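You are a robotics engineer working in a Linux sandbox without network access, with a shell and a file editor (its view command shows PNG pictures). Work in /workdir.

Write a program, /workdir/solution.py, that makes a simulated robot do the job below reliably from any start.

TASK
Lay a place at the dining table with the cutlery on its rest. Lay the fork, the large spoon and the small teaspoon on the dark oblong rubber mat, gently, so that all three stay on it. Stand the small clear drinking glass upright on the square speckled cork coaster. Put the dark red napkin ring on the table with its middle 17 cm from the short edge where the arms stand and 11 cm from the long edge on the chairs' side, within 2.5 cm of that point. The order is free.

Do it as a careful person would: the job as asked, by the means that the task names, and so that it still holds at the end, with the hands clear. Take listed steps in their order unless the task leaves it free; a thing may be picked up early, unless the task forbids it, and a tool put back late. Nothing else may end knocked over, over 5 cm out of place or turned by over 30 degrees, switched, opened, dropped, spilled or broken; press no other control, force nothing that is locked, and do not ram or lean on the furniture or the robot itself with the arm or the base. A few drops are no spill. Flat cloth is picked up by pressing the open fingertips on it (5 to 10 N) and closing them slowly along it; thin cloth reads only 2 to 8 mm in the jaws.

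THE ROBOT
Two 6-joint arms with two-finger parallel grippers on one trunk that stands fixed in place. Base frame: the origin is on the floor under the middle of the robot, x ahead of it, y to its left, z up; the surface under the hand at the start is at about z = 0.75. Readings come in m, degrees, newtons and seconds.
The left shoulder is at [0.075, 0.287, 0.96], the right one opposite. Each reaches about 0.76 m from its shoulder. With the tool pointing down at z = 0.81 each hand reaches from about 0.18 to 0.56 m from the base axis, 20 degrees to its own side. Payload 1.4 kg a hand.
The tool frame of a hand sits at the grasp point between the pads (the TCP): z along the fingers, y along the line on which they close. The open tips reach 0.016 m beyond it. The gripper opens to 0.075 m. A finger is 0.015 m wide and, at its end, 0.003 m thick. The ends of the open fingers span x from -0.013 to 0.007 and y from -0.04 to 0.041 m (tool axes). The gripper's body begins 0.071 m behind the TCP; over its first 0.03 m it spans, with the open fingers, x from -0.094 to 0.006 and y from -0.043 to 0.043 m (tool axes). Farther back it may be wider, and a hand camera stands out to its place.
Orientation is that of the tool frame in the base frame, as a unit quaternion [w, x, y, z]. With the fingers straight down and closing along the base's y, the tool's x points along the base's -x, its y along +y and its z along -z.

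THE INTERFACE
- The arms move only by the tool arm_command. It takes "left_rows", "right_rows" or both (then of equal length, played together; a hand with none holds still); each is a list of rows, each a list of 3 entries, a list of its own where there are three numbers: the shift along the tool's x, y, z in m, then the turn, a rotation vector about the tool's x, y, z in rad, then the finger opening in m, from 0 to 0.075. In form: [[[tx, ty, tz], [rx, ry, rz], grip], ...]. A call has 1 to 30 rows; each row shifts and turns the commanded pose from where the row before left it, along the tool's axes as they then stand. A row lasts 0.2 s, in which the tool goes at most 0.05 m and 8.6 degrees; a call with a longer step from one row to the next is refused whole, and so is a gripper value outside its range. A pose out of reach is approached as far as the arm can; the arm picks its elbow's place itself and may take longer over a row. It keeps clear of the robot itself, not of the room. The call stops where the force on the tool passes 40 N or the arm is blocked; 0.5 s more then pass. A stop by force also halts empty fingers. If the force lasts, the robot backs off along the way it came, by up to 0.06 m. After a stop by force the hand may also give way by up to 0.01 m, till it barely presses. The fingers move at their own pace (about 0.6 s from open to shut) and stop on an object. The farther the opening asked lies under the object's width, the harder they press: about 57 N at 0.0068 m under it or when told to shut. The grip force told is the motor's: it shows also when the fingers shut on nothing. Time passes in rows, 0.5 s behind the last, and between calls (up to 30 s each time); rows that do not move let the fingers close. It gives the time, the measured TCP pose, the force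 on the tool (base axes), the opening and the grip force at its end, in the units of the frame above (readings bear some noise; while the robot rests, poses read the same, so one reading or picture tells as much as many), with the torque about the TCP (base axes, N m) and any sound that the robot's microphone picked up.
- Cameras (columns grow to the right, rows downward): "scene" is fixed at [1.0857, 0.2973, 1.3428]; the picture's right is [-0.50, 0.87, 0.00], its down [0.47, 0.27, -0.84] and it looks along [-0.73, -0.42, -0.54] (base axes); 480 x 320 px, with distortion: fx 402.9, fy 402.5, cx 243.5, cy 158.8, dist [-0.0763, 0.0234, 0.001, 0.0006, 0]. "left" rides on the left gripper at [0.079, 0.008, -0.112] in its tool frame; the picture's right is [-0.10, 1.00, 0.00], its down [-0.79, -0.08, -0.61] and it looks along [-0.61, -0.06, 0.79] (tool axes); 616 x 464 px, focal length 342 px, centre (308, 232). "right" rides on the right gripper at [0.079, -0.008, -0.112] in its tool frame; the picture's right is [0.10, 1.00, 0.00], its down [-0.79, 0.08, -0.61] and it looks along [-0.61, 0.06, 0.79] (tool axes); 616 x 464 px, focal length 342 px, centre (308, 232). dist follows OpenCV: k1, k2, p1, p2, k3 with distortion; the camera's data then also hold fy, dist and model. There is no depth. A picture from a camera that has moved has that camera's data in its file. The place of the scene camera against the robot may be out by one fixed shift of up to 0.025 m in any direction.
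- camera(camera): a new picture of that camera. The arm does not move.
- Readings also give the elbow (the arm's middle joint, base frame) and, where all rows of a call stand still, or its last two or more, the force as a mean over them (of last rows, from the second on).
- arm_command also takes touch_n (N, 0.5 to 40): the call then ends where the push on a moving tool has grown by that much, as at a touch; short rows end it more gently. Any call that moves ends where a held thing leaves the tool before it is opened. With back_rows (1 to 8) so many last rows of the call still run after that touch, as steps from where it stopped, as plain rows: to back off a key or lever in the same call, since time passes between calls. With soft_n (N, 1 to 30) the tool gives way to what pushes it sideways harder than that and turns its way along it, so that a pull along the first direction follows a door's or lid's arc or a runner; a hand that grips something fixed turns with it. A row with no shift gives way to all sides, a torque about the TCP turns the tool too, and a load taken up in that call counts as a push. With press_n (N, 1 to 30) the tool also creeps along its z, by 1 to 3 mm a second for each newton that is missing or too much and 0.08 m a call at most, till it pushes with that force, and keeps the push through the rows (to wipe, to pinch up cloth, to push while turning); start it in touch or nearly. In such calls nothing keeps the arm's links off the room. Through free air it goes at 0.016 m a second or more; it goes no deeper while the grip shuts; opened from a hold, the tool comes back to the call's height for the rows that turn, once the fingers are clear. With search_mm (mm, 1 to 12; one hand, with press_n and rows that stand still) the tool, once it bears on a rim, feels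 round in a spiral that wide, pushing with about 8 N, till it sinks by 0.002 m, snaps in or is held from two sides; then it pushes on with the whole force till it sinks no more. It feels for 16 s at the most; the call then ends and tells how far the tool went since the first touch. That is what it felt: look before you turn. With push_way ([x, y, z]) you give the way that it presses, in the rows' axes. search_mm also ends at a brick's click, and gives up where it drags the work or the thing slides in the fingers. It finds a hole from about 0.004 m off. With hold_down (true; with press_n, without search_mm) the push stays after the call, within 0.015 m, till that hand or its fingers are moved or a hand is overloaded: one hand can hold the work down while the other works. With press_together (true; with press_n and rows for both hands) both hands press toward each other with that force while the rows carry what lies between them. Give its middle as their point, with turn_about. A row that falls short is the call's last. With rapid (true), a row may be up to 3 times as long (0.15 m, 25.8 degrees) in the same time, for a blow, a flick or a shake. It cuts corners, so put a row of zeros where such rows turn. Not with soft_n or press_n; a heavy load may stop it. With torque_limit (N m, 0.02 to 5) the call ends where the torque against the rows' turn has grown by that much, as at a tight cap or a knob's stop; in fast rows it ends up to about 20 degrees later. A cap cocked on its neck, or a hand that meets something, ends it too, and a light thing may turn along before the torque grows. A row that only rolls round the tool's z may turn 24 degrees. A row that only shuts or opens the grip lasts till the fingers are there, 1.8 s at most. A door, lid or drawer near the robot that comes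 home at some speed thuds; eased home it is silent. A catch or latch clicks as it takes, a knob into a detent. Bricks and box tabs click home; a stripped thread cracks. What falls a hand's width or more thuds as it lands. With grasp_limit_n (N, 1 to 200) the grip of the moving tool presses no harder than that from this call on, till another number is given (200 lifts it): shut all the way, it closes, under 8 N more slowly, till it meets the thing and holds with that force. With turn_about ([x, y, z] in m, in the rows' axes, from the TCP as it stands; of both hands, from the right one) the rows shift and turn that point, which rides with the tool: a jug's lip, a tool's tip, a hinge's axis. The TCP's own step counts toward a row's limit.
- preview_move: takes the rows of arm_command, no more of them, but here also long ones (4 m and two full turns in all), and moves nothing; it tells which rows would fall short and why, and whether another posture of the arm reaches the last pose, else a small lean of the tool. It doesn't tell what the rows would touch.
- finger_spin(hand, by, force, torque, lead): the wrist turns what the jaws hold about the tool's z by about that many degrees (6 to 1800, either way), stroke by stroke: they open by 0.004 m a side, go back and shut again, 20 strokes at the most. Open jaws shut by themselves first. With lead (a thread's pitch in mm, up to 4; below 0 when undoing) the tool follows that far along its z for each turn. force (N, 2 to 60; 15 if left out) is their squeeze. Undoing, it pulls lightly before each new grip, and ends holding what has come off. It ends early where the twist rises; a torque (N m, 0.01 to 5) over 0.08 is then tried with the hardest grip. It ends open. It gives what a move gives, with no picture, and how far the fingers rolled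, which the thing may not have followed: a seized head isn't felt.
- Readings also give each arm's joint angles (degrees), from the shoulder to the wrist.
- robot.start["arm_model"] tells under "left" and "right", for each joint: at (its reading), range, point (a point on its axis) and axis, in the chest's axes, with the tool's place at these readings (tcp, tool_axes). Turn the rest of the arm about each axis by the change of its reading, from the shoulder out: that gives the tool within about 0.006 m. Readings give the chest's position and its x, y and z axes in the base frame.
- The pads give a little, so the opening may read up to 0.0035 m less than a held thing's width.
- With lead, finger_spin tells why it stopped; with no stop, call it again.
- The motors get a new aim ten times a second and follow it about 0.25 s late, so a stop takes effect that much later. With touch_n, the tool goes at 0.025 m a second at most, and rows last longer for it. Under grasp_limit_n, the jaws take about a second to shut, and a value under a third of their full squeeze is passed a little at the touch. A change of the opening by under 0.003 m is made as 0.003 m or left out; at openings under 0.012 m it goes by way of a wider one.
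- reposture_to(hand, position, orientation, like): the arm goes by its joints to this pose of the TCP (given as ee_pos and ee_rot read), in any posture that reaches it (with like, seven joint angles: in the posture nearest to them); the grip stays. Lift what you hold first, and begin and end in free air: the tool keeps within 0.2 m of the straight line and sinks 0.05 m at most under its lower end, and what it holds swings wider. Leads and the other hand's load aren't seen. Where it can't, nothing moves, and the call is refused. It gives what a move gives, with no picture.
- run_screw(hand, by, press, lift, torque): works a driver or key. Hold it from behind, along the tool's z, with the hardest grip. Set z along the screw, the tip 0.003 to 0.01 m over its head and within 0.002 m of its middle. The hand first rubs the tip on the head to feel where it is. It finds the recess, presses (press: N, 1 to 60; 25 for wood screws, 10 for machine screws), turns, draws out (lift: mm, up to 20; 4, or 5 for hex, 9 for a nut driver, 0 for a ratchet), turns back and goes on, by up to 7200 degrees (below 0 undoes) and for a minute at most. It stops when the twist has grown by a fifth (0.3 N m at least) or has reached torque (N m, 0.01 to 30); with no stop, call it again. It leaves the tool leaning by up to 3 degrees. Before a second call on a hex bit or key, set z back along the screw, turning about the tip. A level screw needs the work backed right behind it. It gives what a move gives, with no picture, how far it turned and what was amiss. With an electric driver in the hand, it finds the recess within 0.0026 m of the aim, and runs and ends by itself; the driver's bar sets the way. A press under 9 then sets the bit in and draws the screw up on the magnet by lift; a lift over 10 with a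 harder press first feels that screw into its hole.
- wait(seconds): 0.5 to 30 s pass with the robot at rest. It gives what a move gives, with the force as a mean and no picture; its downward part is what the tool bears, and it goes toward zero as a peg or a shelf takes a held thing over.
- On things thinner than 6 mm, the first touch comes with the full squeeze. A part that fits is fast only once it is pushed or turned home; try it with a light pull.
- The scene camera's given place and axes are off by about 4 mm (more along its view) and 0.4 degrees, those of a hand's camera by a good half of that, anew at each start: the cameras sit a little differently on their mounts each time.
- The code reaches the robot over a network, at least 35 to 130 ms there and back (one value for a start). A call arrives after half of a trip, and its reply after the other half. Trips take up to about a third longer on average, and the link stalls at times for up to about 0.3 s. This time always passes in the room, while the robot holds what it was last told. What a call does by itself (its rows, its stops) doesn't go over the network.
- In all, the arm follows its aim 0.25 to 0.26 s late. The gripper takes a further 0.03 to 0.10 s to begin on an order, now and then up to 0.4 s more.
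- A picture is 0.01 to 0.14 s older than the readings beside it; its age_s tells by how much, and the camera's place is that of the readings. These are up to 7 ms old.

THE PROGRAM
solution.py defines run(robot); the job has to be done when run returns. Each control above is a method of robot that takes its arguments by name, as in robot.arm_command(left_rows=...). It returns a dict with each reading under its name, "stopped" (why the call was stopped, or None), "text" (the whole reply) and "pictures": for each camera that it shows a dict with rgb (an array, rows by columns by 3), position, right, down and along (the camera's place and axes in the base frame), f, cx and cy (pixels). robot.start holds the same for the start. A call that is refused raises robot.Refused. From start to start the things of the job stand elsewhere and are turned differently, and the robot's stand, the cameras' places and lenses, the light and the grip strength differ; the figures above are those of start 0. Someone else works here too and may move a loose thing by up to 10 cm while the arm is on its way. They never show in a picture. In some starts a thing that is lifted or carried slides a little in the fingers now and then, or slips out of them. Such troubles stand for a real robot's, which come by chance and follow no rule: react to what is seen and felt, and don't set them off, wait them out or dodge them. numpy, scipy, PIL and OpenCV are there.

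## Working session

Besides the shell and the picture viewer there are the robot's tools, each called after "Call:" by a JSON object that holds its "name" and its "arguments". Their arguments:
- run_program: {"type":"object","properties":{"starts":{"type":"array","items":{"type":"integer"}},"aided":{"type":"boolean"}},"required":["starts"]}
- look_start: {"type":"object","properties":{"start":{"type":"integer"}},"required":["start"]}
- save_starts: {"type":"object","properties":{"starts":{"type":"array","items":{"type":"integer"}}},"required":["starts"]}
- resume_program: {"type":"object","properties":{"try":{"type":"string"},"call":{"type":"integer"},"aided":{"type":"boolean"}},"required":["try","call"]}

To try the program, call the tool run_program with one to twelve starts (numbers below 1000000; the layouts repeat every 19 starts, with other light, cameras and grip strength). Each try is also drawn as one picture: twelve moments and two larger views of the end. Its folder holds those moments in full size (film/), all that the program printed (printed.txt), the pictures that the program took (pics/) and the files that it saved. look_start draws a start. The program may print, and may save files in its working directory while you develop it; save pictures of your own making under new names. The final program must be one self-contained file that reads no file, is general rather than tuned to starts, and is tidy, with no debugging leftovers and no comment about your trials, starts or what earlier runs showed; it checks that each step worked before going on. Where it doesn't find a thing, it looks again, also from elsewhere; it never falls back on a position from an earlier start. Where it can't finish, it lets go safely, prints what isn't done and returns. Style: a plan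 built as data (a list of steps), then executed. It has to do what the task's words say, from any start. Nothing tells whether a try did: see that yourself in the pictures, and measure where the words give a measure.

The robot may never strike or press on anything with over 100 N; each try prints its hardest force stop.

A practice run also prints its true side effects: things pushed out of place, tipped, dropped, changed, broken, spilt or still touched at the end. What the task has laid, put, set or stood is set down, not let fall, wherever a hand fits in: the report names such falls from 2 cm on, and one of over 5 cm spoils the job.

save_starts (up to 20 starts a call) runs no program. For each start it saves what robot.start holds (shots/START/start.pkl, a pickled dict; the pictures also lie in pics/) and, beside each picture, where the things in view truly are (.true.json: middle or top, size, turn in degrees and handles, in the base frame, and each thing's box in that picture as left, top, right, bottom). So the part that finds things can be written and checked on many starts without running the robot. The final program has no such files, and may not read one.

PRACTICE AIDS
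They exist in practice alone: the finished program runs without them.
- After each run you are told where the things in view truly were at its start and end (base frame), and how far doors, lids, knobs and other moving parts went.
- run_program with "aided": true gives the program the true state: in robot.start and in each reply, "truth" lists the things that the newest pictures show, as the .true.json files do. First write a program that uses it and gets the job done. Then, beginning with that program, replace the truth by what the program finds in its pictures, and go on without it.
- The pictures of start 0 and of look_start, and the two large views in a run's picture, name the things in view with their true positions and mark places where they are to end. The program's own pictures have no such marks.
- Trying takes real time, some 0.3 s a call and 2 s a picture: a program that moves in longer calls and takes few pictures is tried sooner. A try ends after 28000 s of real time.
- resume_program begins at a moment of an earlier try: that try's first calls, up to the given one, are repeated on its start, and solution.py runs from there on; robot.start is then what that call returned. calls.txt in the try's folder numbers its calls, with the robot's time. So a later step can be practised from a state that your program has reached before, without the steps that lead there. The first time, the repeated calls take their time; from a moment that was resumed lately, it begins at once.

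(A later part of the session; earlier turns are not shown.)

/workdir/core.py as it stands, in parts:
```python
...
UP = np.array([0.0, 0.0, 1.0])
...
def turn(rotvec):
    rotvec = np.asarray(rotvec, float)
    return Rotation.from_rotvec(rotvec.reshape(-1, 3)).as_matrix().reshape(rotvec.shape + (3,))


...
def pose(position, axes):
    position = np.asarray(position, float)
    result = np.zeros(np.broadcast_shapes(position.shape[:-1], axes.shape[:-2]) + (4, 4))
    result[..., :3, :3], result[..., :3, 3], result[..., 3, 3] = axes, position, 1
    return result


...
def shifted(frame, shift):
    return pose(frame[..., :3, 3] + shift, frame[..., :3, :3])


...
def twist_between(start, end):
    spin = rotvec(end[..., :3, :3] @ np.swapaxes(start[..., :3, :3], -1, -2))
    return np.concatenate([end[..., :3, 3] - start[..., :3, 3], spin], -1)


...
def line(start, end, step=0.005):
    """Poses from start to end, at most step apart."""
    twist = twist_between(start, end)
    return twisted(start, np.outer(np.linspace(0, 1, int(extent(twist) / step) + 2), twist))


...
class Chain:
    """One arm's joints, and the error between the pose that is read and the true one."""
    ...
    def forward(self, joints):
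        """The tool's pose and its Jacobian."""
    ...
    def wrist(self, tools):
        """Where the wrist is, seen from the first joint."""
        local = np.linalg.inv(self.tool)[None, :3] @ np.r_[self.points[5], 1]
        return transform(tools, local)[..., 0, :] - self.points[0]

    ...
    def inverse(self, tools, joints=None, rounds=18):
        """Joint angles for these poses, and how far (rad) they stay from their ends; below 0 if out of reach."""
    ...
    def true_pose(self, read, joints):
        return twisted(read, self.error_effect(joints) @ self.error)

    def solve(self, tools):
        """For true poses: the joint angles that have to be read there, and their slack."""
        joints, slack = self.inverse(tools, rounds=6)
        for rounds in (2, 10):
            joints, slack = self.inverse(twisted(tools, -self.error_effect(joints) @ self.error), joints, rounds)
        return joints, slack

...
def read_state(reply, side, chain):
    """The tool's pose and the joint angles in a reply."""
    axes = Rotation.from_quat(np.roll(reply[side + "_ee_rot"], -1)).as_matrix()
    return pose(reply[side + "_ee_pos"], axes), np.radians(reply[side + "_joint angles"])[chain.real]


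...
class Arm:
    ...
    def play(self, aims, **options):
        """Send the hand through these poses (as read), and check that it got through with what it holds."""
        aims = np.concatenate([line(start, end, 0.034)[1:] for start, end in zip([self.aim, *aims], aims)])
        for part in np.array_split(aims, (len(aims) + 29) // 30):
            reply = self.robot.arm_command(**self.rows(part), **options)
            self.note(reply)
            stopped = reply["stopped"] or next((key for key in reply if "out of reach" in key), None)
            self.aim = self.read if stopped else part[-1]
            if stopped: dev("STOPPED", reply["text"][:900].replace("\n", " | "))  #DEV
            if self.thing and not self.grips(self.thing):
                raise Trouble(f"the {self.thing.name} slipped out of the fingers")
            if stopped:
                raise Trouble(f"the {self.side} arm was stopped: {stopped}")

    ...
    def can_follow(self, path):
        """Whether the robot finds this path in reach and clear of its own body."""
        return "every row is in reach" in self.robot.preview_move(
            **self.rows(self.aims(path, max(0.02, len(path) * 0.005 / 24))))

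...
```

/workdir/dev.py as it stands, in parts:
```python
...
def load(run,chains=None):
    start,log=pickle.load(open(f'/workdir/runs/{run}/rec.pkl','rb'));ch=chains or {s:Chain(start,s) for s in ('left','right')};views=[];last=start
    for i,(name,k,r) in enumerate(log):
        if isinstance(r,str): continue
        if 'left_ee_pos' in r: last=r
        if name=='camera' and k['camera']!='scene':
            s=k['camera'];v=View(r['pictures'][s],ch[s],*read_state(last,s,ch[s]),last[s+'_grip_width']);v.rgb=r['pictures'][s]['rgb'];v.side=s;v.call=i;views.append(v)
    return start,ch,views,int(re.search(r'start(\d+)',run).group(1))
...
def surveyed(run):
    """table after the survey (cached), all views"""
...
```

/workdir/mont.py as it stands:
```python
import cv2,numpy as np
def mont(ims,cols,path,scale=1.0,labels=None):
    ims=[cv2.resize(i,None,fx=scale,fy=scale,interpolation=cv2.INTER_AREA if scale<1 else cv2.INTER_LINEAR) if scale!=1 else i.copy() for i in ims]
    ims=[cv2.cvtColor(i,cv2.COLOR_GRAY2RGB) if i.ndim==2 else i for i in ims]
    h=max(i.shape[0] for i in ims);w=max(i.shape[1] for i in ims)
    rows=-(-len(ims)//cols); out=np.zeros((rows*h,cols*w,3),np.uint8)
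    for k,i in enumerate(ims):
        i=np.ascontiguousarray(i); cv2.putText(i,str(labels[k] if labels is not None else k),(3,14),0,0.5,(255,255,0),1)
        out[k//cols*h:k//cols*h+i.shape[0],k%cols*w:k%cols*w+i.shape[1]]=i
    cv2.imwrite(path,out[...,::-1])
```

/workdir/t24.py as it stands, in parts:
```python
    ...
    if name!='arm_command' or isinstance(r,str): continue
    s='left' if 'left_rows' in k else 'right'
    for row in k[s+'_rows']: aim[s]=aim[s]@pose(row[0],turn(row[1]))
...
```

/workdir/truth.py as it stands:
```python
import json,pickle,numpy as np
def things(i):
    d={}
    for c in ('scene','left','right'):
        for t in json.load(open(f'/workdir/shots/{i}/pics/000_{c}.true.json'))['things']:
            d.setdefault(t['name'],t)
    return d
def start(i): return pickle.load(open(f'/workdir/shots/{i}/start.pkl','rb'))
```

Call:
{"name": "run_program", "arguments": {"starts": [20,21,22,26]}}

```text
start 20: the program ran to its end; ended at 486 s after 417 calls; force stops 1, the hardest at 40 N; side effects: none; picture: runs/011_start20/film.png
truly, at the start (base frame, m): table fork middle [0.4, -0.17, 0.752], turned -180.0 degrees; drip mat middle [0.42, -0.07, 0.756], turned 90.0 degrees; table spoon middle [0.4, -0.23, 0.753], turned -180.0 degrees; teaspoon middle [0.45, 0.03, 0.752], turned -180.0 degrees; napkin ring middle [0.484, 0.092, 0.765], turned -160.0 degrees; left table setting top [0.57, -0.18, 0.75], turned 90.0 degrees; juice glass middle [0.604, 0.08, 0.793], turned -174.0 degrees; coaster middle [0.388, 0.138, 0.753], turned 3.0 degrees; vitamin tablet middle [0.32, 0.23, 0.757], turned 0.0 degrees; vitamin tablet middle [0.34, 0.23, 0.757], turned 0.0 degrees; vitamin tablet middle [0.3, 0.23, 0.757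], turned 0.0 degrees; vitamin dish middle [0.32, 0.23, 0.757], turned 0.0 degrees; mon lid middle [0.39, 0.327, 0.772], turned to -0.0 degrees (shut 0.0, open 110.0); tue lid middle [0.42, 0.327, 0.772], turned to -0.0 degrees (shut 0.0, open 110.0); wed lid middle [0.45, 0.327, 0.772], turned to -0.0 degrees (shut 0.0, open 110.0); thu lid middle [0.48, 0.327, 0.772], turned to -0.0 degrees (shut 0.0, open 110.0)
truly, at the end (base frame, m): table fork middle [0.439, -0.067, 0.764], turned -179.0 degrees; drip mat middle [0.42, -0.07, 0.756], turned 90.0 degrees; table spoon middle [0.397, -0.097, 0.765], turned -180.0 degrees; teaspoon middle [0.373, -0.042, 0.764], turned 179.0 degrees; napkin ring middle [0.426, -0.243, 0.765], turned -139.0 degrees; left table setting top [0.57, -0.18, 0.75], turned 90.0 degrees; juice glass middle [0.387, 0.138, 0.799], turned -174.0 degrees; coaster middle [0.388, 0.138, 0.753], turned 3.0 degrees; vitamin tablet middle [0.3, 0.23, 0.757], turned 0.0 degrees; vitamin tablet middle [0.32, 0.23, 0.757], turned 0.0 degrees; vitamin dish middle [0.32, 0.23, 0.757], turned 0.0 degrees; mon lid middle [0.39, 0.327, 0.772], turned to -0.0 degrees (shut 0.0, open 110.0); vitamin tablet middle [0.34, 0.23, 0.757], turned 0.0 degrees; tue lid middle [0.42, 0.327, 0.772], turned to -0.0 degrees (shut 0.0, open 110.0); wed lid middle [0.45, 0.327, 0.772], turned to -0.0 degrees (shut 0.0, open 110.0); thu lid middle [0.48, 0.327, 0.772], turned to -0.0 degrees (shut 0.0, open 110.0)
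truly, parts that move: mon lid turns from 0 (shut) to 110 (open) degrees: -0 at the start, -0 to -0 on the way, -0 at the end; tue lid turns from 0 (shut) to 110 (open) degrees: -0 at the start, -0 to -0 on the way, -0 at the end; wed lid turns from 0 (shut) to 110 (open) degrees: -0 at the start, -0 to -0 on the way, -0 at the end; thu lid turns from 0 (shut) to 110 (open) degrees: -0 at the start, -0 to -0 on the way, -0 at the end; fri lid turns from 0 (shut) to 110 (open) degrees: -0 at the start, -0 to -0 on the way, -0 at the end; sat lid turns from 0 (shut) to 110 (open) degrees: -0 at the start, -0 to -0 on the way, -0 at the end; sun lid turns from 0 (shut) to 110 (open) degrees: -0 at the start, -0 to -0 on the way, -0 at the end
Trying again: the spoon is not to be seen where it was.
Trying again: the spoon is not to be seen where it was.
Looking round again: the spoon is not to be seen where it was.
Trying again: the spoon slipped out of the fingers.
Trying again: the right arm was stopped: stopped in row 6 (right hand): the force on the tool passed its limit at 40 N (the readings are from after the stop); the commanded pose is now the measured one.
Trying again: something is in the way of the left hand.

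start 21: the program ran to its end; ended at 289 s after 241 calls; force stops 0; side effects: none; picture: runs/011_start21/film.png
truly, at the start (base frame, m): table fork middle [0.4, -0.07, 0.752], turned -180.0 degrees; drip mat middle [0.42, 0.03, 0.756], turned 90.0 degrees; table spoon middle [0.4, -0.13, 0.753], turned -180.0 degrees; teaspoon middle [0.45, 0.13, 0.752], turned -180.0 degrees; napkin ring middle [0.468, 0.284, 0.765], turned -155.0 degrees; left table setting top [0.57, -0.08, 0.75], turned 90.0 degrees; juice glass middle [0.644, 0.054, 0.793], turned 47.0 degrees; coaster middle [0.298, 0.152, 0.753], turned -7.0 degrees; vitamin tablet middle [0.34, 0.33, 0.757], turned 0.0 degrees; vitamin tablet middle [0.32, 0.33, 0.757], turned 0.0 degrees; vitamin dish middle [0.32, 0.33, 0.757], turned 0.0 degrees; vitamin tablet middle [0.3, 0.33, 0.757], turned 0.0 degrees; mon lid middle [0.39, 0.427, 0.772], turned to -0.0 degrees (shut 0.0, open 110.0); tue lid middle [0.42, 0.427, 0.772], turned to -0.0 degrees (shut 0.0, open 110.0); wed lid middle [0.45, 0.427, 0.772], turned to -0.0 degrees (shut 0.0, open 110.0); salt shaker middle [0.6, 0.3, 0.792], turned 0.0 degrees
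truly, at the end (base frame, m): table fork middle [0.432, 0.033, 0.764], turned -178.0 degrees; drip mat middle [0.411, 0.03, 0.756], turned 92.0 degrees; table spoon middle [0.391, 0.002, 0.765], turned -178.0 degrees; teaspoon middle [0.366, 0.059, 0.764], turned -179.0 degrees; napkin ring middle [0.422, -0.15, 0.765], turned -155.0 degrees; left table setting top [0.57, -0.08, 0.75], turned 90.0 degrees; juice glass middle [0.295, 0.154, 0.799], turned 27.0 degrees; coaster middle [0.298, 0.152, 0.753], turned -7.0 degrees; vitamin tablet middle [0.3, 0.33, 0.757], turned 0.0 degrees; vitamin tablet middle [0.32, 0.33, 0.757], turned 0.0 degrees; vitamin dish middle [0.32, 0.33, 0.757], turned 0.0 degrees; vitamin tablet middle [0.34, 0.33, 0.757], turned 0.0 degrees; mon lid middle [0.39, 0.427, 0.772], turned to -0.0 degrees (shut 0.0, open 110.0); tue lid middle [0.42, 0.427, 0.772], turned to -0.0 degrees (shut 0.0, open 110.0); wed lid middle [0.45, 0.427, 0.772], turned to -0.0 degrees (shut 0.0, open 110.0); thu lid middle [0.48, 0.427, 0.772], turned to -0.0 degrees (shut 0.0, open 110.0)
truly, parts that move: mon lid turns from 0 (shut) to 110 (open) degrees: -0 at the start, -0 to -0 on the way, -0 at the end; tue lid turns from 0 (shut) to 110 (open) degrees: -0 at the start, -0 to -0 on the way, -0 at the end; wed lid turns from 0 (shut) to 110 (open) degrees: -0 at the start, -0 to -0 on the way, -0 at the end; thu lid turns from 0 (shut) to 110 (open) degrees: -0 at the start, -0 to -0 on the way, -0 at the end; fri lid turns from 0 (shut) to 110 (open) degrees: -0 at the start, -0 to -0 on the way, -0 at the end; sat lid turns from 0 (shut) to 110 (open) degrees: -0 at the start, -0 to -0 on the way, -0 at the end; sun lid turns from 0 (shut) to 110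 (open) degrees: -0 at the start, -0 to -0 on the way, -0 at the end

start 22: the program ran to its end; ended at 489 s after 413 calls; force stops 0; side effects: glass tipped; coaster tipped; coaster on the floor; coaster was pushed out of place; glass was dropped, not set down; picture: runs/011_start22/film.png
truly, at the start (base frame, m): table fork middle [0.4, -0.12, 0.752], turned -180.0 degrees; drip mat middle [0.42, -0.02, 0.756], turned 90.0 degrees; table spoon middle [0.4, -0.18, 0.753], turned 180.0 degrees; teaspoon middle [0.45, 0.08, 0.752], turned 180.0 degrees; napkin ring middle [0.575, 0.178, 0.765], turned 79.0 degrees; left table setting top [0.57, -0.13, 0.75], turned 90.0 degrees; juice glass middle [0.603, 0.053, 0.793], turned -46.0 degrees; coaster middle [0.308, 0.139, 0.753], turned 6.0 degrees; vitamin tablet middle [0.32, 0.28, 0.757], turned 0.0 degrees; vitamin tablet middle [0.3, 0.28, 0.757], turned 0.0 degrees; vitamin tablet middle [0.34, 0.28, 0.757], turned 0.0 degrees; vitamin dish middle [0.32, 0.28, 0.757], turned 0.0 degrees; mon lid middle [0.39, 0.376, 0.772], turned to -0.0 degrees (shut 0.0, open 110.0); tue lid middle [0.42, 0.376, 0.772], turned to -0.0 degrees (shut 0.0, open 110.0); wed lid middle [0.45, 0.376, 0.772], turned to -0.0 degrees (shut 0.0, open 110.0); salt shaker middle [0.6, 0.25, 0.792], turned 0.0 degrees
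truly, at the end (base frame, m): table fork middle [0.442, -0.02, 0.764], turned -180.0 degrees; drip mat middle [0.42, -0.02, 0.756], turned 90.0 degrees; table spoon middle [0.399, -0.048, 0.765], turned -180.0 degrees; teaspoon middle [0.419, 0.011, 0.764], turned 180.0 degrees; napkin ring middle [0.418, -0.196, 0.765], turned -20.0 degrees; left table setting top [0.57, -0.13, 0.75], turned 90.0 degrees; juice glass middle [0.306, -0.134, 0.777], turned -66.0 degrees; coaster middle [0.305, 0.138, 0.003], turned 163.0 degrees; vitamin tablet middle [0.3, 0.28, 0.757], turned 0.0 degrees; vitamin tablet middle [0.32, 0.28, 0.757], turned 0.0 degrees; vitamin dish middle [0.32, 0.28, 0.757], turned 0.0 degrees; vitamin tablet middle [0.34, 0.28, 0.757], turned 0.0 degrees; mon lid middle [0.39, 0.376, 0.772], turned to -0.0 degrees (shut 0.0, open 110.0); tue lid middle [0.42, 0.376, 0.772], turned to -0.0 degrees (shut 0.0, open 110.0); wed lid middle [0.45, 0.376, 0.772], turned to -0.0 degrees (shut 0.0, open 110.0); thu lid middle [0.48, 0.376, 0.772], turned to -0.0 degrees (shut 0.0, open 110.0)
truly, parts that move: mon lid turns from 0 (shut) to 110 (open) degrees: -0 at the start, -0 to -0 on the way, -0 at the end; tue lid turns from 0 (shut) to 110 (open) degrees: -0 at the start, -0 to -0 on the way, -0 at the end; wed lid turns from 0 (shut) to 110 (open) degrees: -0 at the start, -0 to -0 on the way, -0 at the end; thu lid turns from 0 (shut) to 110 (open) degrees: -0 at the start, -0 to -0 on the way, -0 at the end; sat lid turns from 0 (shut) to 110 (open) degrees: -0 at the start, -0 to -0 on the way, -0 at the end; fri lid turns from 0 (shut) to 110 (open) degrees: -0 at the start, -0 to -0 on the way, -0 at the end; sun lid turns from 0 (shut) to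 110 (open) degrees: -0 at the start, -0 to -0 on the way, -0 at the end
Trying again: the left arm was stopped: stopped in row 19 (left hand): the arm was blocked (hand on the robot's body); the commanded pose is now the measured one.
Looking round again: the glass is not to be seen where it was.
Not done: the glass at its place on the coaster.

start 26: the program ran to its end; ended at 302 s after 249 calls; force stops 0; side effects: none; picture: runs/011_start26/film.png
truly, at the start (base frame, m): table fork middle [0.4, -0.17, 0.752], turned -180.0 degrees; drip mat middle [0.42, -0.07, 0.756], turned 90.0 degrees; table spoon middle [0.4, -0.23, 0.753], turned 180.0 degrees; teaspoon middle [0.475, 0.046, 0.752], turned 9.0 degrees; napkin ring middle [0.414, 0.127, 0.765], turned -106.0 degrees; left table setting top [0.57, -0.18, 0.75], turned 90.0 degrees; juice glass middle [0.498, 0.122, 0.793], turned 77.0 degrees; coaster middle [0.326, 0.119, 0.753], turned 5.0 degrees; vitamin tablet middle [0.34, 0.23, 0.757], turned 0.0 degrees; vitamin tablet middle [0.32, 0.23, 0.757], turned 0.0 degrees; vitamin dish middle [0.32, 0.23, 0.757], turned 0.0 degrees; mon lid middle [0.39, 0.326, 0.772], turned to -0.0 degrees (shut 0.0, open 110.0); tue lid middle [0.42, 0.326, 0.772], turned to -0.0 degrees (shut 0.0, open 110.0); wed lid middle [0.45, 0.326, 0.772], turned to -0.0 degrees (shut 0.0, open 110.0); thu lid middle [0.48, 0.326, 0.772], turned to -0.0 degrees (shut 0.0, open 110.0); vitamin organizer middle [0.48, 0.33, 0.76], turned 0.0 degrees
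truly, at the end (base frame, m): table fork middle [0.441, -0.069, 0.764], turned -180.0 degrees; drip mat middle [0.42, -0.07, 0.756], turned 90.0 degrees; table spoon middle [0.395, -0.098, 0.765], turned -180.0 degrees; teaspoon middle [0.421, -0.043, 0.764], turned -1.0 degrees; napkin ring middle [0.415, -0.248, 0.765], turned -104.0 degrees; left table setting top [0.57, -0.18, 0.75], turned 90.0 degrees; juice glass middle [0.325, 0.119, 0.799], turned 77.0 degrees; coaster middle [0.326, 0.119, 0.753], turned 5.0 degrees; vitamin tablet middle [0.3, 0.23, 0.757], turned 0.0 degrees; vitamin tablet middle [0.32, 0.23, 0.757], turned 0.0 degrees; vitamin dish middle [0.32, 0.23, 0.757], turned 0.0 degrees; mon lid middle [0.39, 0.326, 0.772], turned to -0.0 degrees (shut 0.0, open 110.0); vitamin tablet middle [0.34, 0.23, 0.757], turned 0.0 degrees; tue lid middle [0.42, 0.326, 0.772], turned to -0.0 degrees (shut 0.0, open 110.0); wed lid middle [0.45, 0.326, 0.772], turned to -0.0 degrees (shut 0.0, open 110.0); thu lid middle [0.48, 0.326, 0.772], turned to -0.0 degrees (shut 0.0, open 110.0)
truly, parts that move: mon lid turns from 0 (shut) to 110 (open) degrees: -0 at the start, -0 to -0 on the way, -0 at the end; tue lid turns from 0 (shut) to 110 (open) degrees: -0 at the start, -0 to -0 on the way, -0 at the end; wed lid turns from 0 (shut) to 110 (open) degrees: -0 at the start, -0 to -0 on the way, -0 at the end; thu lid turns from 0 (shut) to 110 (open) degrees: -0 at the start, -0 to -0 on the way, -0 at the end; fri lid turns from 0 (shut) to 110 (open) degrees: -0 at the start, -0 to -0 on the way, -0 at the end; sat lid turns from 0 (shut) to 110 (open) degrees: -0 at the start, -0 to -0 on the way, -0 at the end; sun lid turns from 0 (shut) to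 110 (open) degrees: -0 at the start, -0 to -0 on the way, -0 at the end
```

```bash
cd /workdir && awk '/== glass/{p=1} p' runs/011_start22/dev.txt | grep -v "locate .* 13 " | cut -c1-1000 | head -40
```

```text
== glass left  yaw -40 tilt 35
travel left 71 top 0.885
  locate glass 1 ['1.04'] [ 4.1 -2. ]
near d[1.2, 0.7, -0.8] r[-0.1, -0.1, 0.1] F[4, -1, 1] w75.0
  locate glass 1 ['1.05'] [1.1 0. ]
near d[0.2, -0.8, 0.5] r[-0.1, -0.0, -0.1] F[-2, 0, 0] w75.0
  locate glass 1 ['1.01'] [ 0.8 -4.5]
down d[3.6, -2.4, 8.4] r[-0.4, -0.9, -0.1] F[0, 1, -1] w75.0
shut d[-2.2, 0.4, -0.9] r[0.2, 0.7, 0.0] F[8, -3, 1] w57.1
lifted d[-12.2, 5.5, 7.3] r[1.4, 3.2, -0.2] F[4, -2, 1] w57.1
travel left 64 top 0.836
STOPPED t: 223.8 | left_ee_pos: [0.3151, 0.1476, 0.8249] | left_ee_rot: [0.25, 0.432, 0.861, -0.099] | left_ft_force: [-4.5, 1.6, -1.1] | left_wrist_torque: [0.01, 0.01, 0.01] | left_grip_width: 0.0554 | left_finger_force: 24.5 | left_joint angles: [28.4, 1.4, 0.0, 144.7, 4.3, 79.9, -22.3] | left_elbow: [0.0829, 0.2872, 1.224] | right_ee_pos: [0.2334, -0.2854, 0.9819] | right_ee_rot: [-0.014, -0.105, 0.994, 0.003] | right_ft_force: [-0.4, 0.3, 0.0] | right_wrist_torque: [-0.04, -0.02, 0.02] | right_grip_width: 0.0244 | right_finger_force: 0.0 | right_joint angles: [6.0, -10.3, 0.0, 113.8, 78.2, 89.7, -6.0] | right_elbow: [0.033, -0.3031, 1.2201] | left joints allow a turn about the tool's z of: [100.0, -150.0] | chest position: [0.0001, 0.0, 0.9599] | chest axes: [[1.0, 0.0, 0.0], [0.0, 1.0, 0.0], [0.0, 0.0, 1.0]] | heard: thud, thud | stops so far: 1 | stopped in row 19 (left hand): the arm was blocked (hand on the robot's body); the com
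!! the left arm was stopped: stopped in row 19 (left hand): the arm was blocked (hand on the robot's body); the commanded pose is now the measured one
travel left 65 top 0.846
near d[0.8, 1.1, -0.2] r[0.4, 0.1, -0.2] F[0, 2, 0] w55.4
down d[5.8, -1.7, 7.7] r[0.2, -0.9, -0.0] F[-1, 0, 0] w55.4
  locate glass 1 ['0.45'] [  1.3 -10.8]
  locate glass 1 ['0.36', '0.36', '0.36'] [ 7.2 -9.3]
!!! the glass is not to be seen where it was
travel left 15 top 0.995
survey [7, 6] {'table': [251, -315], 'mat': [430, -31], 'pill box': [497, 365], 'fork': [452, -31], 'spoon': [409, -58], 'teaspoon': [430, 1], 'ring': [424, -207], 'glass': [150, -19]}
travel right 15 top 0.992
travel left 17 top 0.996
survey [7, 6] {'table': [253, -312], 'mat': [430, -27], 'pill box': [496, 371], 'fork': [452, -27], 'spoon': [410, -54], 'teaspoon': [431, 5], 'ring': [425, -203]}
travel right 16 top 0.995
survey [7, 6] {'table': [252, -312], 'mat': [430, -28], 'coaster': [483, 391], 'pill box': [497, 369], 'fork': [452, -28], 'spoon': [410, -56], 'teaspoon': [430, 3], 'ring': [425, -204]}
travel left 15 top 0.994
survey [7, 6] {'table': [251, -315], 'mat': [430, -31], 'coaster': [483, 388], 'pill box': [498, 364], 'fork': [452, -31], 'spoon': [410, -58], 'teaspoon': [431, 0], 'ring': [424, -208]}
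travel right 15 top 0.993
```

View /workdir/runs/011_start22/film.png

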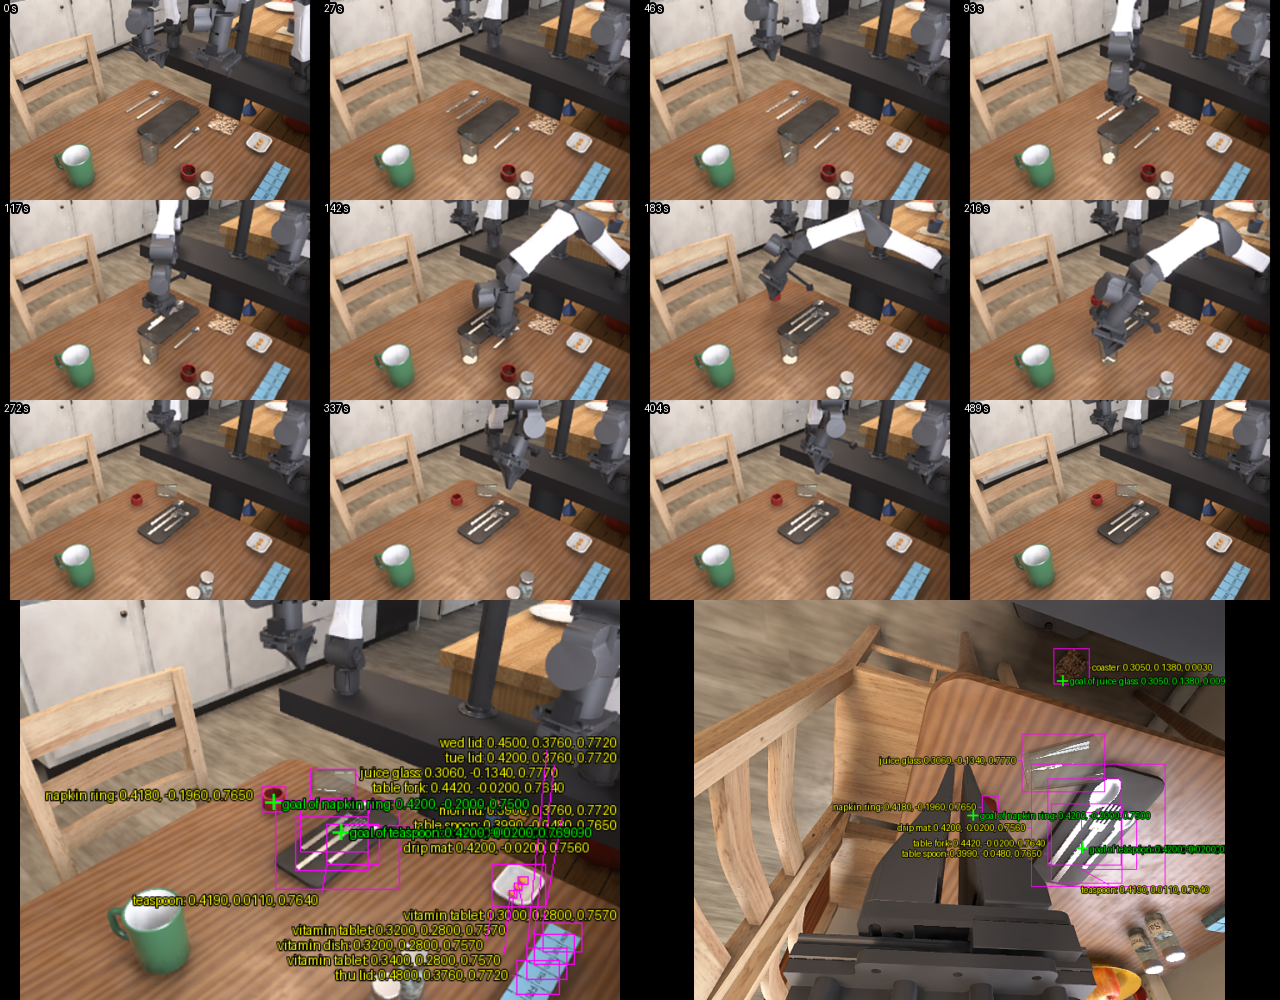

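```bash
cd /workdir && cat > leads.py <<'E'
from dev import *
# leads.py RUN FIRSTCALL LASTCALL
run=sys.argv[1];start,log=pickle.load(open(f'runs/{run}/rec.pkl','rb'));A,B=int(sys.argv[2]),int(sys.argv[3])
ch={s:Chain(start,s) for s in('left','right')};aim={s:read_state(start,s,ch[s])[0] for s in ch}
for i,(name,k,r) in enumerate(log):
    if isinstance(r,str): continue
    if name!='arm_command':
        if A<=i<=B and name=='preview_move': print(i,'preview',r['text'][:200].replace('\n',' | '))
        continue
    s='left' if 'left_rows' in k else 'right'
    for row in k[s+'_rows']: aim[s]=aim[s]@pose(row[0],turn(row[1]))
    rd,j=read_state(r,s,ch[s])
    if A<=i<=B:
        a,b=ch[s].inverse(np.array([aim[s],rd]))[0];J=ch[s].forward(b)[1]
        print(i,'t%.0f'%r['t'],s[0],len(k[s+'_rows']),'w%.1f'%(r[s+'_grip_width']*1000),np.round(rd[:3,3]*1000).astype(int).tolist(),'aim',np.round((aim[s][:3,3]-rd[:3,3])*1000).astype(int).tolist(),'lead',np.round(np.degrees(a-b),1).tolist(),'q',np.round(np.degrees(j)).astype(int).tolist(),'F',np.round(r[s+'_ft_force']).astype(int).tolist(),r.get('heard',''),(r['stopped'] or '')[:70])
    if r['stopped']: aim[s]=rd
E
grep -n "^2[12][0-9]" runs/011_start22/calls.txt | head -0; awk '$2>205 && $2<245' runs/011_start22/calls.txt | awk '{print $1}' | sed -n '1p;$p'; python3 leads.py 011_start22 165 205
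```

```text
165
198
166 t207 l 5 w75.0 [616, 57, 826] aim [-3, -1, -7] lead [0.2, -0.3, 2.1, -1.4, 0.1, 0.2] q [22, 71, 31, 48, 81, -18] F [-4, 3, 1]  
167 t208 l 1 w75.0 [614, 57, 822] aim [-2, -2, -3] lead [0.2, -0.6, 2.0, -1.4, -0.1, 0.2] q [23, 70, 33, 47, 81, -18] F [-2, 0, 0]  
170 t211 l 6 w75.0 [614, 54, 795] aim [3, -4, 6] lead [0.3, -1.5, 2.0, -2.0, 0.5, 0.7] q [23, 78, 22, 51, 82, -18] F [7, -1, 0]  
171 t211 l 1 w75.0 [621, 49, 808] aim [-1, -3, 4] lead [0.3, -1.8, 2.9, -1.7, 0.3, 0.5] q [23, 76, 24, 49, 82, -17] F [-5, 4, 0]  
172 t212 l 1 w75.0 [620, 48, 810] aim [1, -4, 5] lead [0.3, -0.3, -0.4, 0.1, -0.2, -0.1] q [23, 74, 28, 47, 81, -18] F [-12, 6, -1]  
173 t213 l 1 w75.0 [617, 52, 799] aim [1, 0, 2] lead [-0.0, -1.3, 2.3, -1.6, 0.2, 0.4] q [23, 78, 23, 50, 82, -18] F [5, -3, 0]  
174 t214 l 1 w75.0 [622, 47, 813] aim [-3, -1, -3] lead [0.1, -1.8, 4.3, -2.3, -0.2, 0.5] q [23, 76, 23, 49, 82, -18] F [0, 1, -1]  
175 t216 l 2 w57.1 [616, 50, 804] aim [3, -4, 6] lead [0.1, -1.6, 2.3, -2.2, -0.2, 0.3] q [23, 77, 24, 50, 82, -17] F [8, -3, 1]  
176 t218 l 6 w57.1 [606, 55, 813] aim [-9, 3, -7] lead [0.0, 0.6, 0.0, 2.1, -0.1, 0.3] q [23, 77, 20, 56, 82, -18] F [4, -2, 1]  
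179 preview every row is in reach
180 t224 l 19 w55.4 [315, 148, 825] aim [4, -8, 10] lead [0.4, -0.7, -2.1, 2.1, -0.7, 1.4] q [28, 1, 145, 4, 80, -22] F [-4, 2, -1] thud, thud stopped in row 19 (left hand): the arm was blocked (hand on the robot'
181 preview every row is in reach
182 t229 l 20 w55.4 [324, -128, 845] aim [-8, 3, -17] lead [0.3, 1.0, 2.0, -1.9, -0.8, 1.0] q [59, 37, 90, 21, 92, -5] F [1, -1, 2]  
183 t231 l 7 w55.4 [324, -129, 831] aim [-9, 2, -16] lead [0.2, 0.8, 2.2, -2.0, -1.2, 1.4] q [59, 39, 91, 18, 92, -5] F [1, -2, 0]  
184 t231 l 1 w55.4 [317, -125, 818] aim [-10, 1, -15] lead [0.4, 1.1, 1.6, -1.7, -1.0, 1.7] q [59, 39, 92, 17, 91, -4] F [2, -1, 0]  
185 t232 l 1 w55.4 [315, -122, 813] aim [-12, 4, -15] lead [0.5, 1.0, 1.5, -0.7, -0.9, 1.6] q [59, 40, 92, 18, 90, -4] F [0, 2, 0]  
186 t234 l 5 w55.4 [320, -124, 811] aim [-8, 4, -16] lead [0.3, 0.9, 2.1, -2.1, -0.5, 1.0] q [59, 40, 92, 17, 91, -4] F [-1, 0, 0]  
187 t235 l 2 w68.3 [322, -127, 812] aim [-10, 6, -17] lead [0.4, 0.9, 2.1, -1.3, -0.4, 1.1] q [59, 40, 92, 16, 91, -4] F [0, -1, 1]  
188 t237 l 9 w68.3 [317, -113, 896] aim [-7, 5, -6] lead [0.2, -0.3, 1.4, 0.2, -0.3, 1.0] q [59, 29, 90, 27, 92, -5] F [0, 0, -2]  
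193 preview every row is in reach
194 t243 l 14 w8.7 [261, 119, 1008] aim [-7, 6, -6] lead [-0.7, 0.3, 1.5, 0.9, -0.9, 0.2] q [38, 6, 91, 81, 94, 39] F [3, -2, 2]  
197 preview every row is in reach
198 t247 l 10 w5.0 [443, 89, 963] aim [-2, 7, -17] lead [-0.4, 1.2, 1.7, -0.7, 0.5, -0.3] q [33, 25, 79, 54, 107, 30] F [-6, 2, -3]  
201 preview every row is in reach
202 t252 l 12 w5.0 [553, 142, 962] aim [-7, 8, -27] lead [-0.5, -0.2, 5.9, -2.3, 0.3, -0.6] q [15, 48, 41, 70, 70, -46] F [-2, 0, 1]  
205 preview every row is in reach
```

```bash
cd /workdir && cat > t26.py <<'E'
from dev import *
run='011_start22';tb,views,n=surveyed(run);start,log=pickle.load(open(f'runs/{run}/rec.pkl','rb'))
ch=[v.chain for v in views if v.side=='left'][0]
print(np.degrees(ch.error[:6]),ch.error[6:9]*1000,np.degrees(ch.error[9:]))
rd,j=read_state(log[175][2],'left',ch);tool=ch.true_pose(rd,j)
print('read joints',np.degrees(j),'model fk - read',twist_between(rd,ch.forward(j)[0])*1000)
path=line(tool,shifted(tool,0.028*UP));q,sl=ch.solve(path);print(np.degrees(q),sl)
print(ch.points*1000)
for e in (0,10,14,18,22,26,30,35,40):
    jj=j.copy();jj[2]=np.radians(e);print(e,round(np.linalg.norm(ch.wrist(ch.forward(jj)[0])+ch.points[0]-(ch.points[0]+turn((j[0]-ch.rest[0])*ch.axes[0])@(ch.points[1]-ch.points[0])))*1000,1),end='; ')
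print();print(log[180][2].keys());print(log[180][2]['text'][-420:])
print(np.degrees(ch.limits))
E
python3 t26.py
```

```text
[ 1.3  0.4  0.  -4.1 -0.2  1.8] [ 1.3 -0.4 -3.6] [ 0.4 -0.3 -2.7]
read joints [ 23.1  76.6  24.3  49.8  81.5 -17.3] model fk - read [ 0.1 -0.1 -0.4 -0.3  1.7  0.2]
[[ 23.1  76.3  24.9  49.5  81.6 -17.3]
 [ 23.1  76.6  23.3  50.8  81.6 -17.3]
 [ 23.1  77.1  21.1  52.4  81.6 -17.3]
 [ 23.1  77.6  20.   54.1  81.4 -17.4]
 [ 23.   77.9  20.   55.6  81.2 -17.4]
 [ 23.   78.1  20.   57.1  81.1 -17.4]
 [ 23.   78.3  20.   58.4  81.2 -17.4]] [ 0. -0. -0. -1. -1. -1. -1.]
[[  60.1  300.   919. ]
 [  76.7  288.9  959.9]
 [ 153.   238.  1207.5]
 [ 362.8   98.  1202.4]
 [ 394.7   76.8 1127.7]
 [ 361.2   98.8 1093.1]]
0 579.9; 10 575.8; 14 573.0; 18 569.5; 22 565.3; 26 560.4; 30 554.8; 35 546.9; 40 538.0; 
dict_keys(['stopped', 'text', 't', 'left_ee_pos', 'left_ee_rot', 'left_ft_force', 'left_wrist_torque', 'left_grip_width', 'left_finger_force', 'left_joint angles', 'left_elbow', 'right_ee_pos', 'right_ee_rot', 'right_ft_force', 'right_wrist_torque', 'right_grip_width', 'right_finger_force', 'right_joint angles', 'right_elbow', "left joints allow a turn about the tool's z of", 'chest position', 'chest axes', 'heard', 'stops so far', 'stopped in row 19 (left hand)', 'pictures'])
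ght_joint angles: [6.0, -10.3, 0.0, 113.8, 78.2, 89.7, -6.0]
right_elbow: [0.033, -0.3031, 1.2201]
left joints allow a turn about the tool's z of: [100.0, -150.0]
chest position: [0.0001, 0.0, 0.9599]
chest axes: [[1.0, 0.0, 0.0], [0.0, 1.0, 0.0], [0.0, 0.0, 1.0]]
heard: thud, thud
stops so far: 1
stopped in row 19 (left hand): the arm was blocked (hand on the robot's body); the commanded pose is now the measured one
[[-148.  173.]
 [ -88.  118.]
 [   2.  175.]
 [ -88.   88.]
 [   2.  178.]
 [-118.  118.]]
```

```bash
cd /workdir && sed -n 176,183p runs/011_start22/calls.txt && python3 - <<'E'
import pickle,numpy as np
start,log=pickle.load(open('runs/011_start22/rec.pkl','rb'))
rows=log[180][1]['left_rows']
open('solution.py','w').write('''
ROWS=%r
import numpy as np
def run(robot):
    for a,b in ((0,4),(4,8),(8,12),(12,15),(15,17),(17,19)):
        r=robot.arm_command(left_rows=ROWS[a:b])
        p=robot.camera(camera="scene")
        t={x['name']:x for x in p.get('truth',[])} if isinstance(p.get('truth'),list) else p.get('truth')
        print(b,r['left_ee_pos'],r['left_grip_width'],r['stopped'],r.get('heard'),[(k,v.get('centre',v.get('middle'))) for k,v in (t or {}).items() if 'glass' in k or 'coaster' in k])
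        if r['stopped']: break
'''%rows)
E
```

```text
176 215.8 s arm_command
177 217.5 s arm_command
178 218.6 s wait
179 218.7 s camera
180 218.9 s preview_move
181 223.8 s arm_command
182 224.1 s preview_move
183 228.7 s arm_command
```

Call:
{"name": "resume_program", "arguments": {"try": "011_start22", "call": 180, "aided": true}}

```text
start 22: the program ran to its end; ended at 227 s after 12 calls; force stops 0; side effects: glass is still touched; picture: runs/012_start22/film.png
truly, at the start (base frame, m): table fork middle [0.4, -0.12, 0.752], turned -180.0 degrees; drip mat middle [0.42, -0.02, 0.756], turned 90.0 degrees; table spoon middle [0.4, -0.18, 0.753], turned 180.0 degrees; teaspoon middle [0.45, 0.08, 0.752], turned 180.0 degrees; napkin ring middle [0.575, 0.178, 0.765], turned 79.0 degrees; left table setting top [0.57, -0.13, 0.75], turned 90.0 degrees; juice glass middle [0.603, 0.053, 0.793], turned -46.0 degrees; coaster middle [0.308, 0.139, 0.753], turned 6.0 degrees; vitamin tablet middle [0.32, 0.28, 0.757], turned 0.0 degrees; vitamin tablet middle [0.3, 0.28, 0.757], turned 0.0 degrees; vitamin tablet middle [0.34, 0.28, 0.757], turned 0.0 degrees; vitamin dish middle [0.32, 0.28, 0.757], turned 0.0 degrees; mon lid middle [0.39, 0.376, 0.772], turned to -0.0 degrees (shut 0.0, open 110.0); tue lid middle [0.42, 0.376, 0.772], turned to -0.0 degrees (shut 0.0, open 110.0); wed lid middle [0.45, 0.376, 0.772], turned to -0.0 degrees (shut 0.0, open 110.0); salt shaker middle [0.6, 0.25, 0.792], turned 0.0 degrees
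truly, at the end (base frame, m): table fork middle [0.442, -0.02, 0.764], turned -180.0 degrees; drip mat middle [0.42, -0.02, 0.756], turned 90.0 degrees; table spoon middle [0.399, -0.048, 0.765], turned -180.0 degrees; teaspoon middle [0.419, 0.011, 0.764], turned 180.0 degrees; napkin ring middle [0.418, -0.196, 0.765], turned -20.0 degrees; left table setting top [0.57, -0.13, 0.75], turned 90.0 degrees; juice glass middle [0.313, 0.134, 0.819], turned -54.0 degrees; coaster middle [0.266, 0.147, 0.753], turned 3.0 degrees; vitamin tablet middle [0.32, 0.28, 0.757], turned 0.0 degrees; vitamin tablet middle [0.3, 0.28, 0.757], turned 0.0 degrees; vitamin dish middle [0.32, 0.28, 0.757], turned 0.0 degrees; vitamin tablet middle [0.34, 0.28, 0.757], turned 0.0 degrees; mon lid middle [0.39, 0.376, 0.772], turned to -0.0 degrees (shut 0.0, open 110.0); tue lid middle [0.42, 0.376, 0.772], turned to -0.0 degrees (shut 0.0, open 110.0); wed lid middle [0.45, 0.376, 0.772], turned to -0.0 degrees (shut 0.0, open 110.0); thu lid middle [0.48, 0.376, 0.772], turned to -0.0 degrees (shut 0.0, open 110.0)
truly, parts that move: mon lid turns from 0 (shut) to 110 (open) degrees: -0 at the start, -0 to -0 on the way, -0 at the end; tue lid turns from 0 (shut) to 110 (open) degrees: -0 at the start, -0 to -0 on the way, -0 at the end; wed lid turns from 0 (shut) to 110 (open) degrees: -0 at the start, -0 to -0 on the way, -0 at the end; thu lid turns from 0 (shut) to 110 (open) degrees: -0 at the start, -0 to -0 on the way, -0 at the end; sat lid turns from 0 (shut) to 110 (open) degrees: -0 at the start, -0 to -0 on the way, -0 at the end; fri lid turns from 0 (shut) to 110 (open) degrees: -0 at the start, -0 to -0 on the way, -0 at the end; sun lid turns from 0 (shut) to 110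 (open) degrees: -0 at the start, -0 to -0 on the way, -0 at the end
4 [0.5817, 0.0599, 0.8527] 0.0571 None None [('juice glass', [0.503, 0.088, 0.793]), ('coaster', [0.308, 0.139, 0.753])]
8 [0.5476, 0.066, 0.8992] 0.0571 None None [('juice glass', [0.455, 0.101, 0.794]), ('coaster', [0.308, 0.139, 0.753])]
12 [0.461, 0.0932, 0.8649] 0.0571 None None [('juice glass', [0.392, 0.119, 0.793]), ('coaster', [0.308, 0.139, 0.753])]
15 [0.3712, 0.126, 0.8286] 0.0571 None None [('juice glass', [0.337, 0.136, 0.793]), ('coaster', [0.267, 0.147, 0.753])]
17 [0.3354, 0.1362, 0.8308] 0.0571 None None [('juice glass', [0.33, 0.129, 0.818]), ('coaster', [0.266, 0.147, 0.753])]
19 [0.3183, 0.1404, 0.8325] 0.0571 None None [('juice glass', [0.313, 0.134, 0.819]), ('coaster', [0.266, 0.147, 0.753])]
```

```bash
cd /workdir && ls runs/012_start22/pics | tail -14 && python3 - <<'E'
import glob,cv2,numpy as np,pickle
from mont import mont
from PIL import Image
fs=sorted(glob.glob('runs/012_start22/pics/*scene.png'))[-6:]
mont([np.array(Image.open(f).convert('RGB')) for f in fs],3,'v/a.png',1.2,[f.split('/')[-1] for f in fs])
start,log=pickle.load(open('runs/011_start22/rec.pkl','rb'))
np.set_printoptions(precision=1,suppress=True,linewidth=170)
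for i in (176,180):
    print(i)
    for r in log[i][1]['left_rows']: print(np.array(r[0])*1000,np.degrees(r[1]),r[2])
E
```

```text
208_scene.json
208_scene.png
210_scene.json
210_scene.png
212_scene.json
212_scene.png
214_scene.json
214_scene.png
216_scene.json
216_scene.png
218_scene.json
218_scene.png
176
[-2.6  2.2 -4.5] [-0.2  0.2  0.2] 0.0
[-2.3  0.1 -4. ] [-0.  0. -0.] 0.0
[ 3.2 -0.8 -3.1] [0.7 0.9 0.1] 0.0
[14.4 -4.3  2.5] [ 1.2  2.9 -0.5] 0.0
[ 6.8 -3.4  0.7] [ 0.4  1.6 -0.5] 0.0
[ 3.4 -0.5  0.1] [-0.1  0.8 -0.2] 0.0
180
[-18.4   1.2 -15.3] [-1.  -4.4  1.6] 0.0
[ 9.1 -5.4 -5.6] [ 0.2 -0.1  0.3] 0.0
[13.6 -8.1 -8.4] [ 0.3 -0.1  0.5] 0.0
[13.5 -8.3 -8.4] [ 0.3 -0.1  0.5] 0.0
[13.4 -8.5 -8.5] [ 0.3 -0.1  0.5] 0.0
[13.3 -8.6 -8.5] [ 0.3 -0.1  0.5] 0.0
[13.2 -8.8 -8.5] [ 0.3 -0.1  0.5] 0.0
[13.1 -8.9 -8.5] [ 0.3 -0.1  0.5] 0.0
[13.  -9.1 -8.5] [ 0.3 -0.1  0.5] 0.0
[12.9 -9.2 -8.5] [ 0.3 -0.2  0.5] 0.0
[12.8 -9.4 -8.5] [ 0.3 -0.2  0.5] 0.0
[12.6 -9.5 -8.5] [ 0.3 -0.2  0.5] 0.0
[12.5 -9.7 -8.5] [ 0.3 -0.2  0.5] 0.0
[12.4 -9.8 -8.5] [ 0.3 -0.2  0.5] 0.0
[12.3 -9.9 -8.5] [ 0.3 -0.2  0.5] 0.0
[ 12.2 -10.1  -8.5] [ 0.3 -0.2  0.5] 0.0
[ 12.2 -10.1  -8.6] [ 0.1 -0.1  0.1] 0.0
[ 8.3 -6.2 -5.8] [-0.1 -0.   0.1] 0.0
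[ 4.  -3.4 -2.8] [ 0.1 -0.   0.2] 0.0
```

View /workdir/v/a.png

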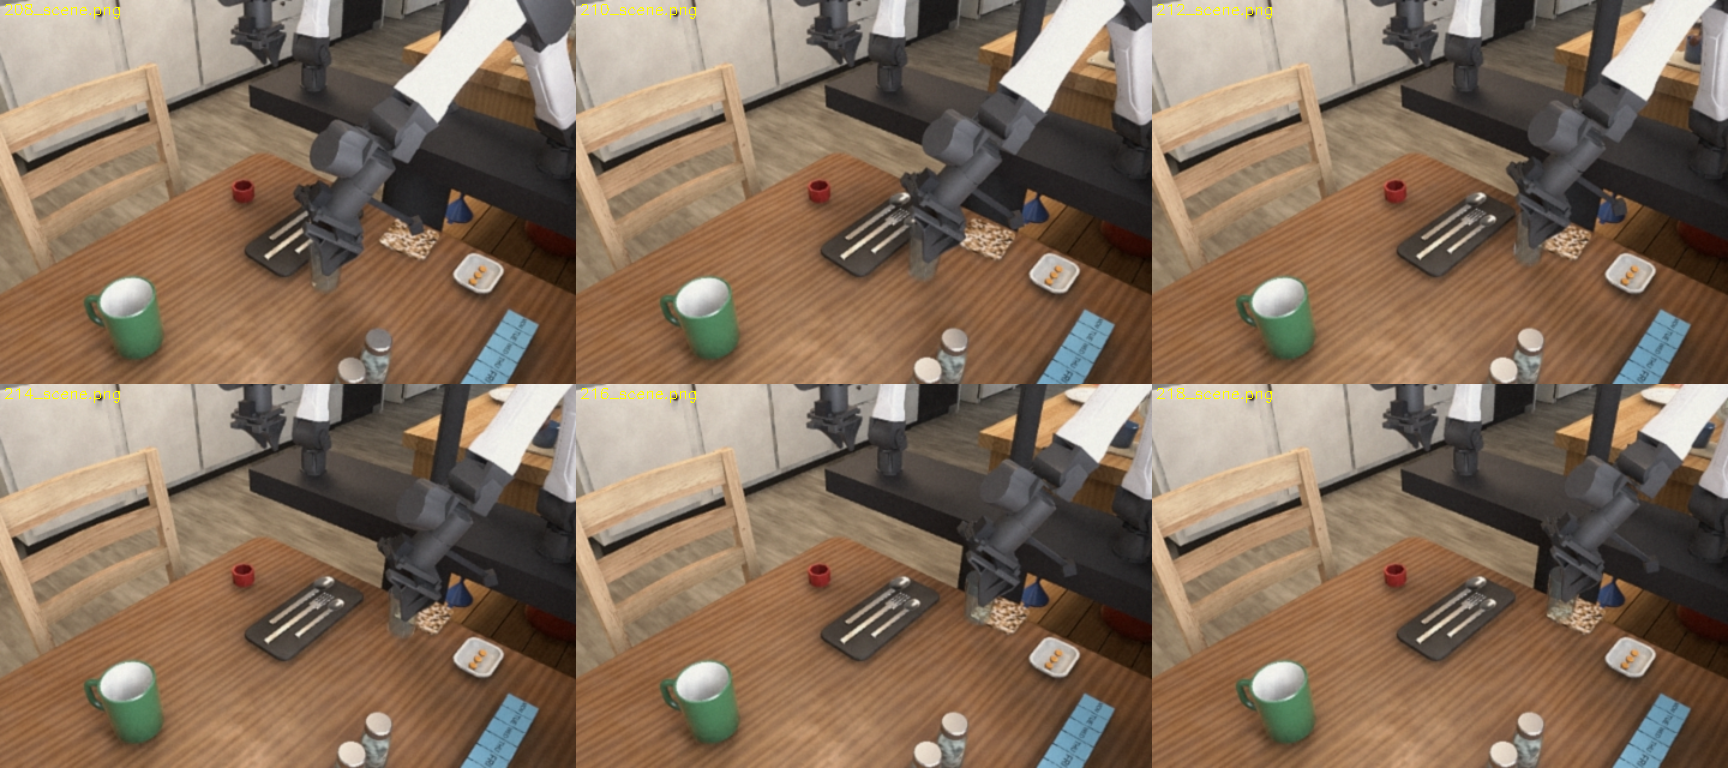

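```bash
cd /workdir; tail -n 13 runs/012_start22/calls.txt; python3 - <<'E'
import pickle,numpy as np
start,log=pickle.load(open('runs/011_start22/rec.pkl','rb'))
rows=log[180][1]['left_rows']
open('solution.py','w').write('''
ROWS=%r
import numpy as np
def show(tag,r): print(tag,r['t'],r['left_ee_pos'],r['left_ee_rot'],r['left_joint angles'],r['left_ft_force'],r['stopped'])
def run(robot):
    show('w',robot.wait(seconds=0.5))
    for a,b in ((0,1),(1,4),(4,8),(8,12)):
        show(b,robot.arm_command(left_rows=ROWS[a:b]))
        show('  w',robot.wait(seconds=1))
        p=robot.camera(camera="scene")
        print('    ',[(x['name'],x.get('centre',x.get('middle'))) for x in p['truth'] if 'glass' in x['name']])
'''%rows)
E
```

```text
180 218.9 s preview_move
181 220.3 s arm_command
182 220.3 s camera
183 221.7 s arm_command
184 221.8 s camera
185 223.2 s arm_command
186 223.2 s camera
187 224.4 s arm_command
188 224.5 s camera
189 225.5 s arm_command
190 225.6 s camera
191 226.5 s arm_command
192 226.6 s camera
```

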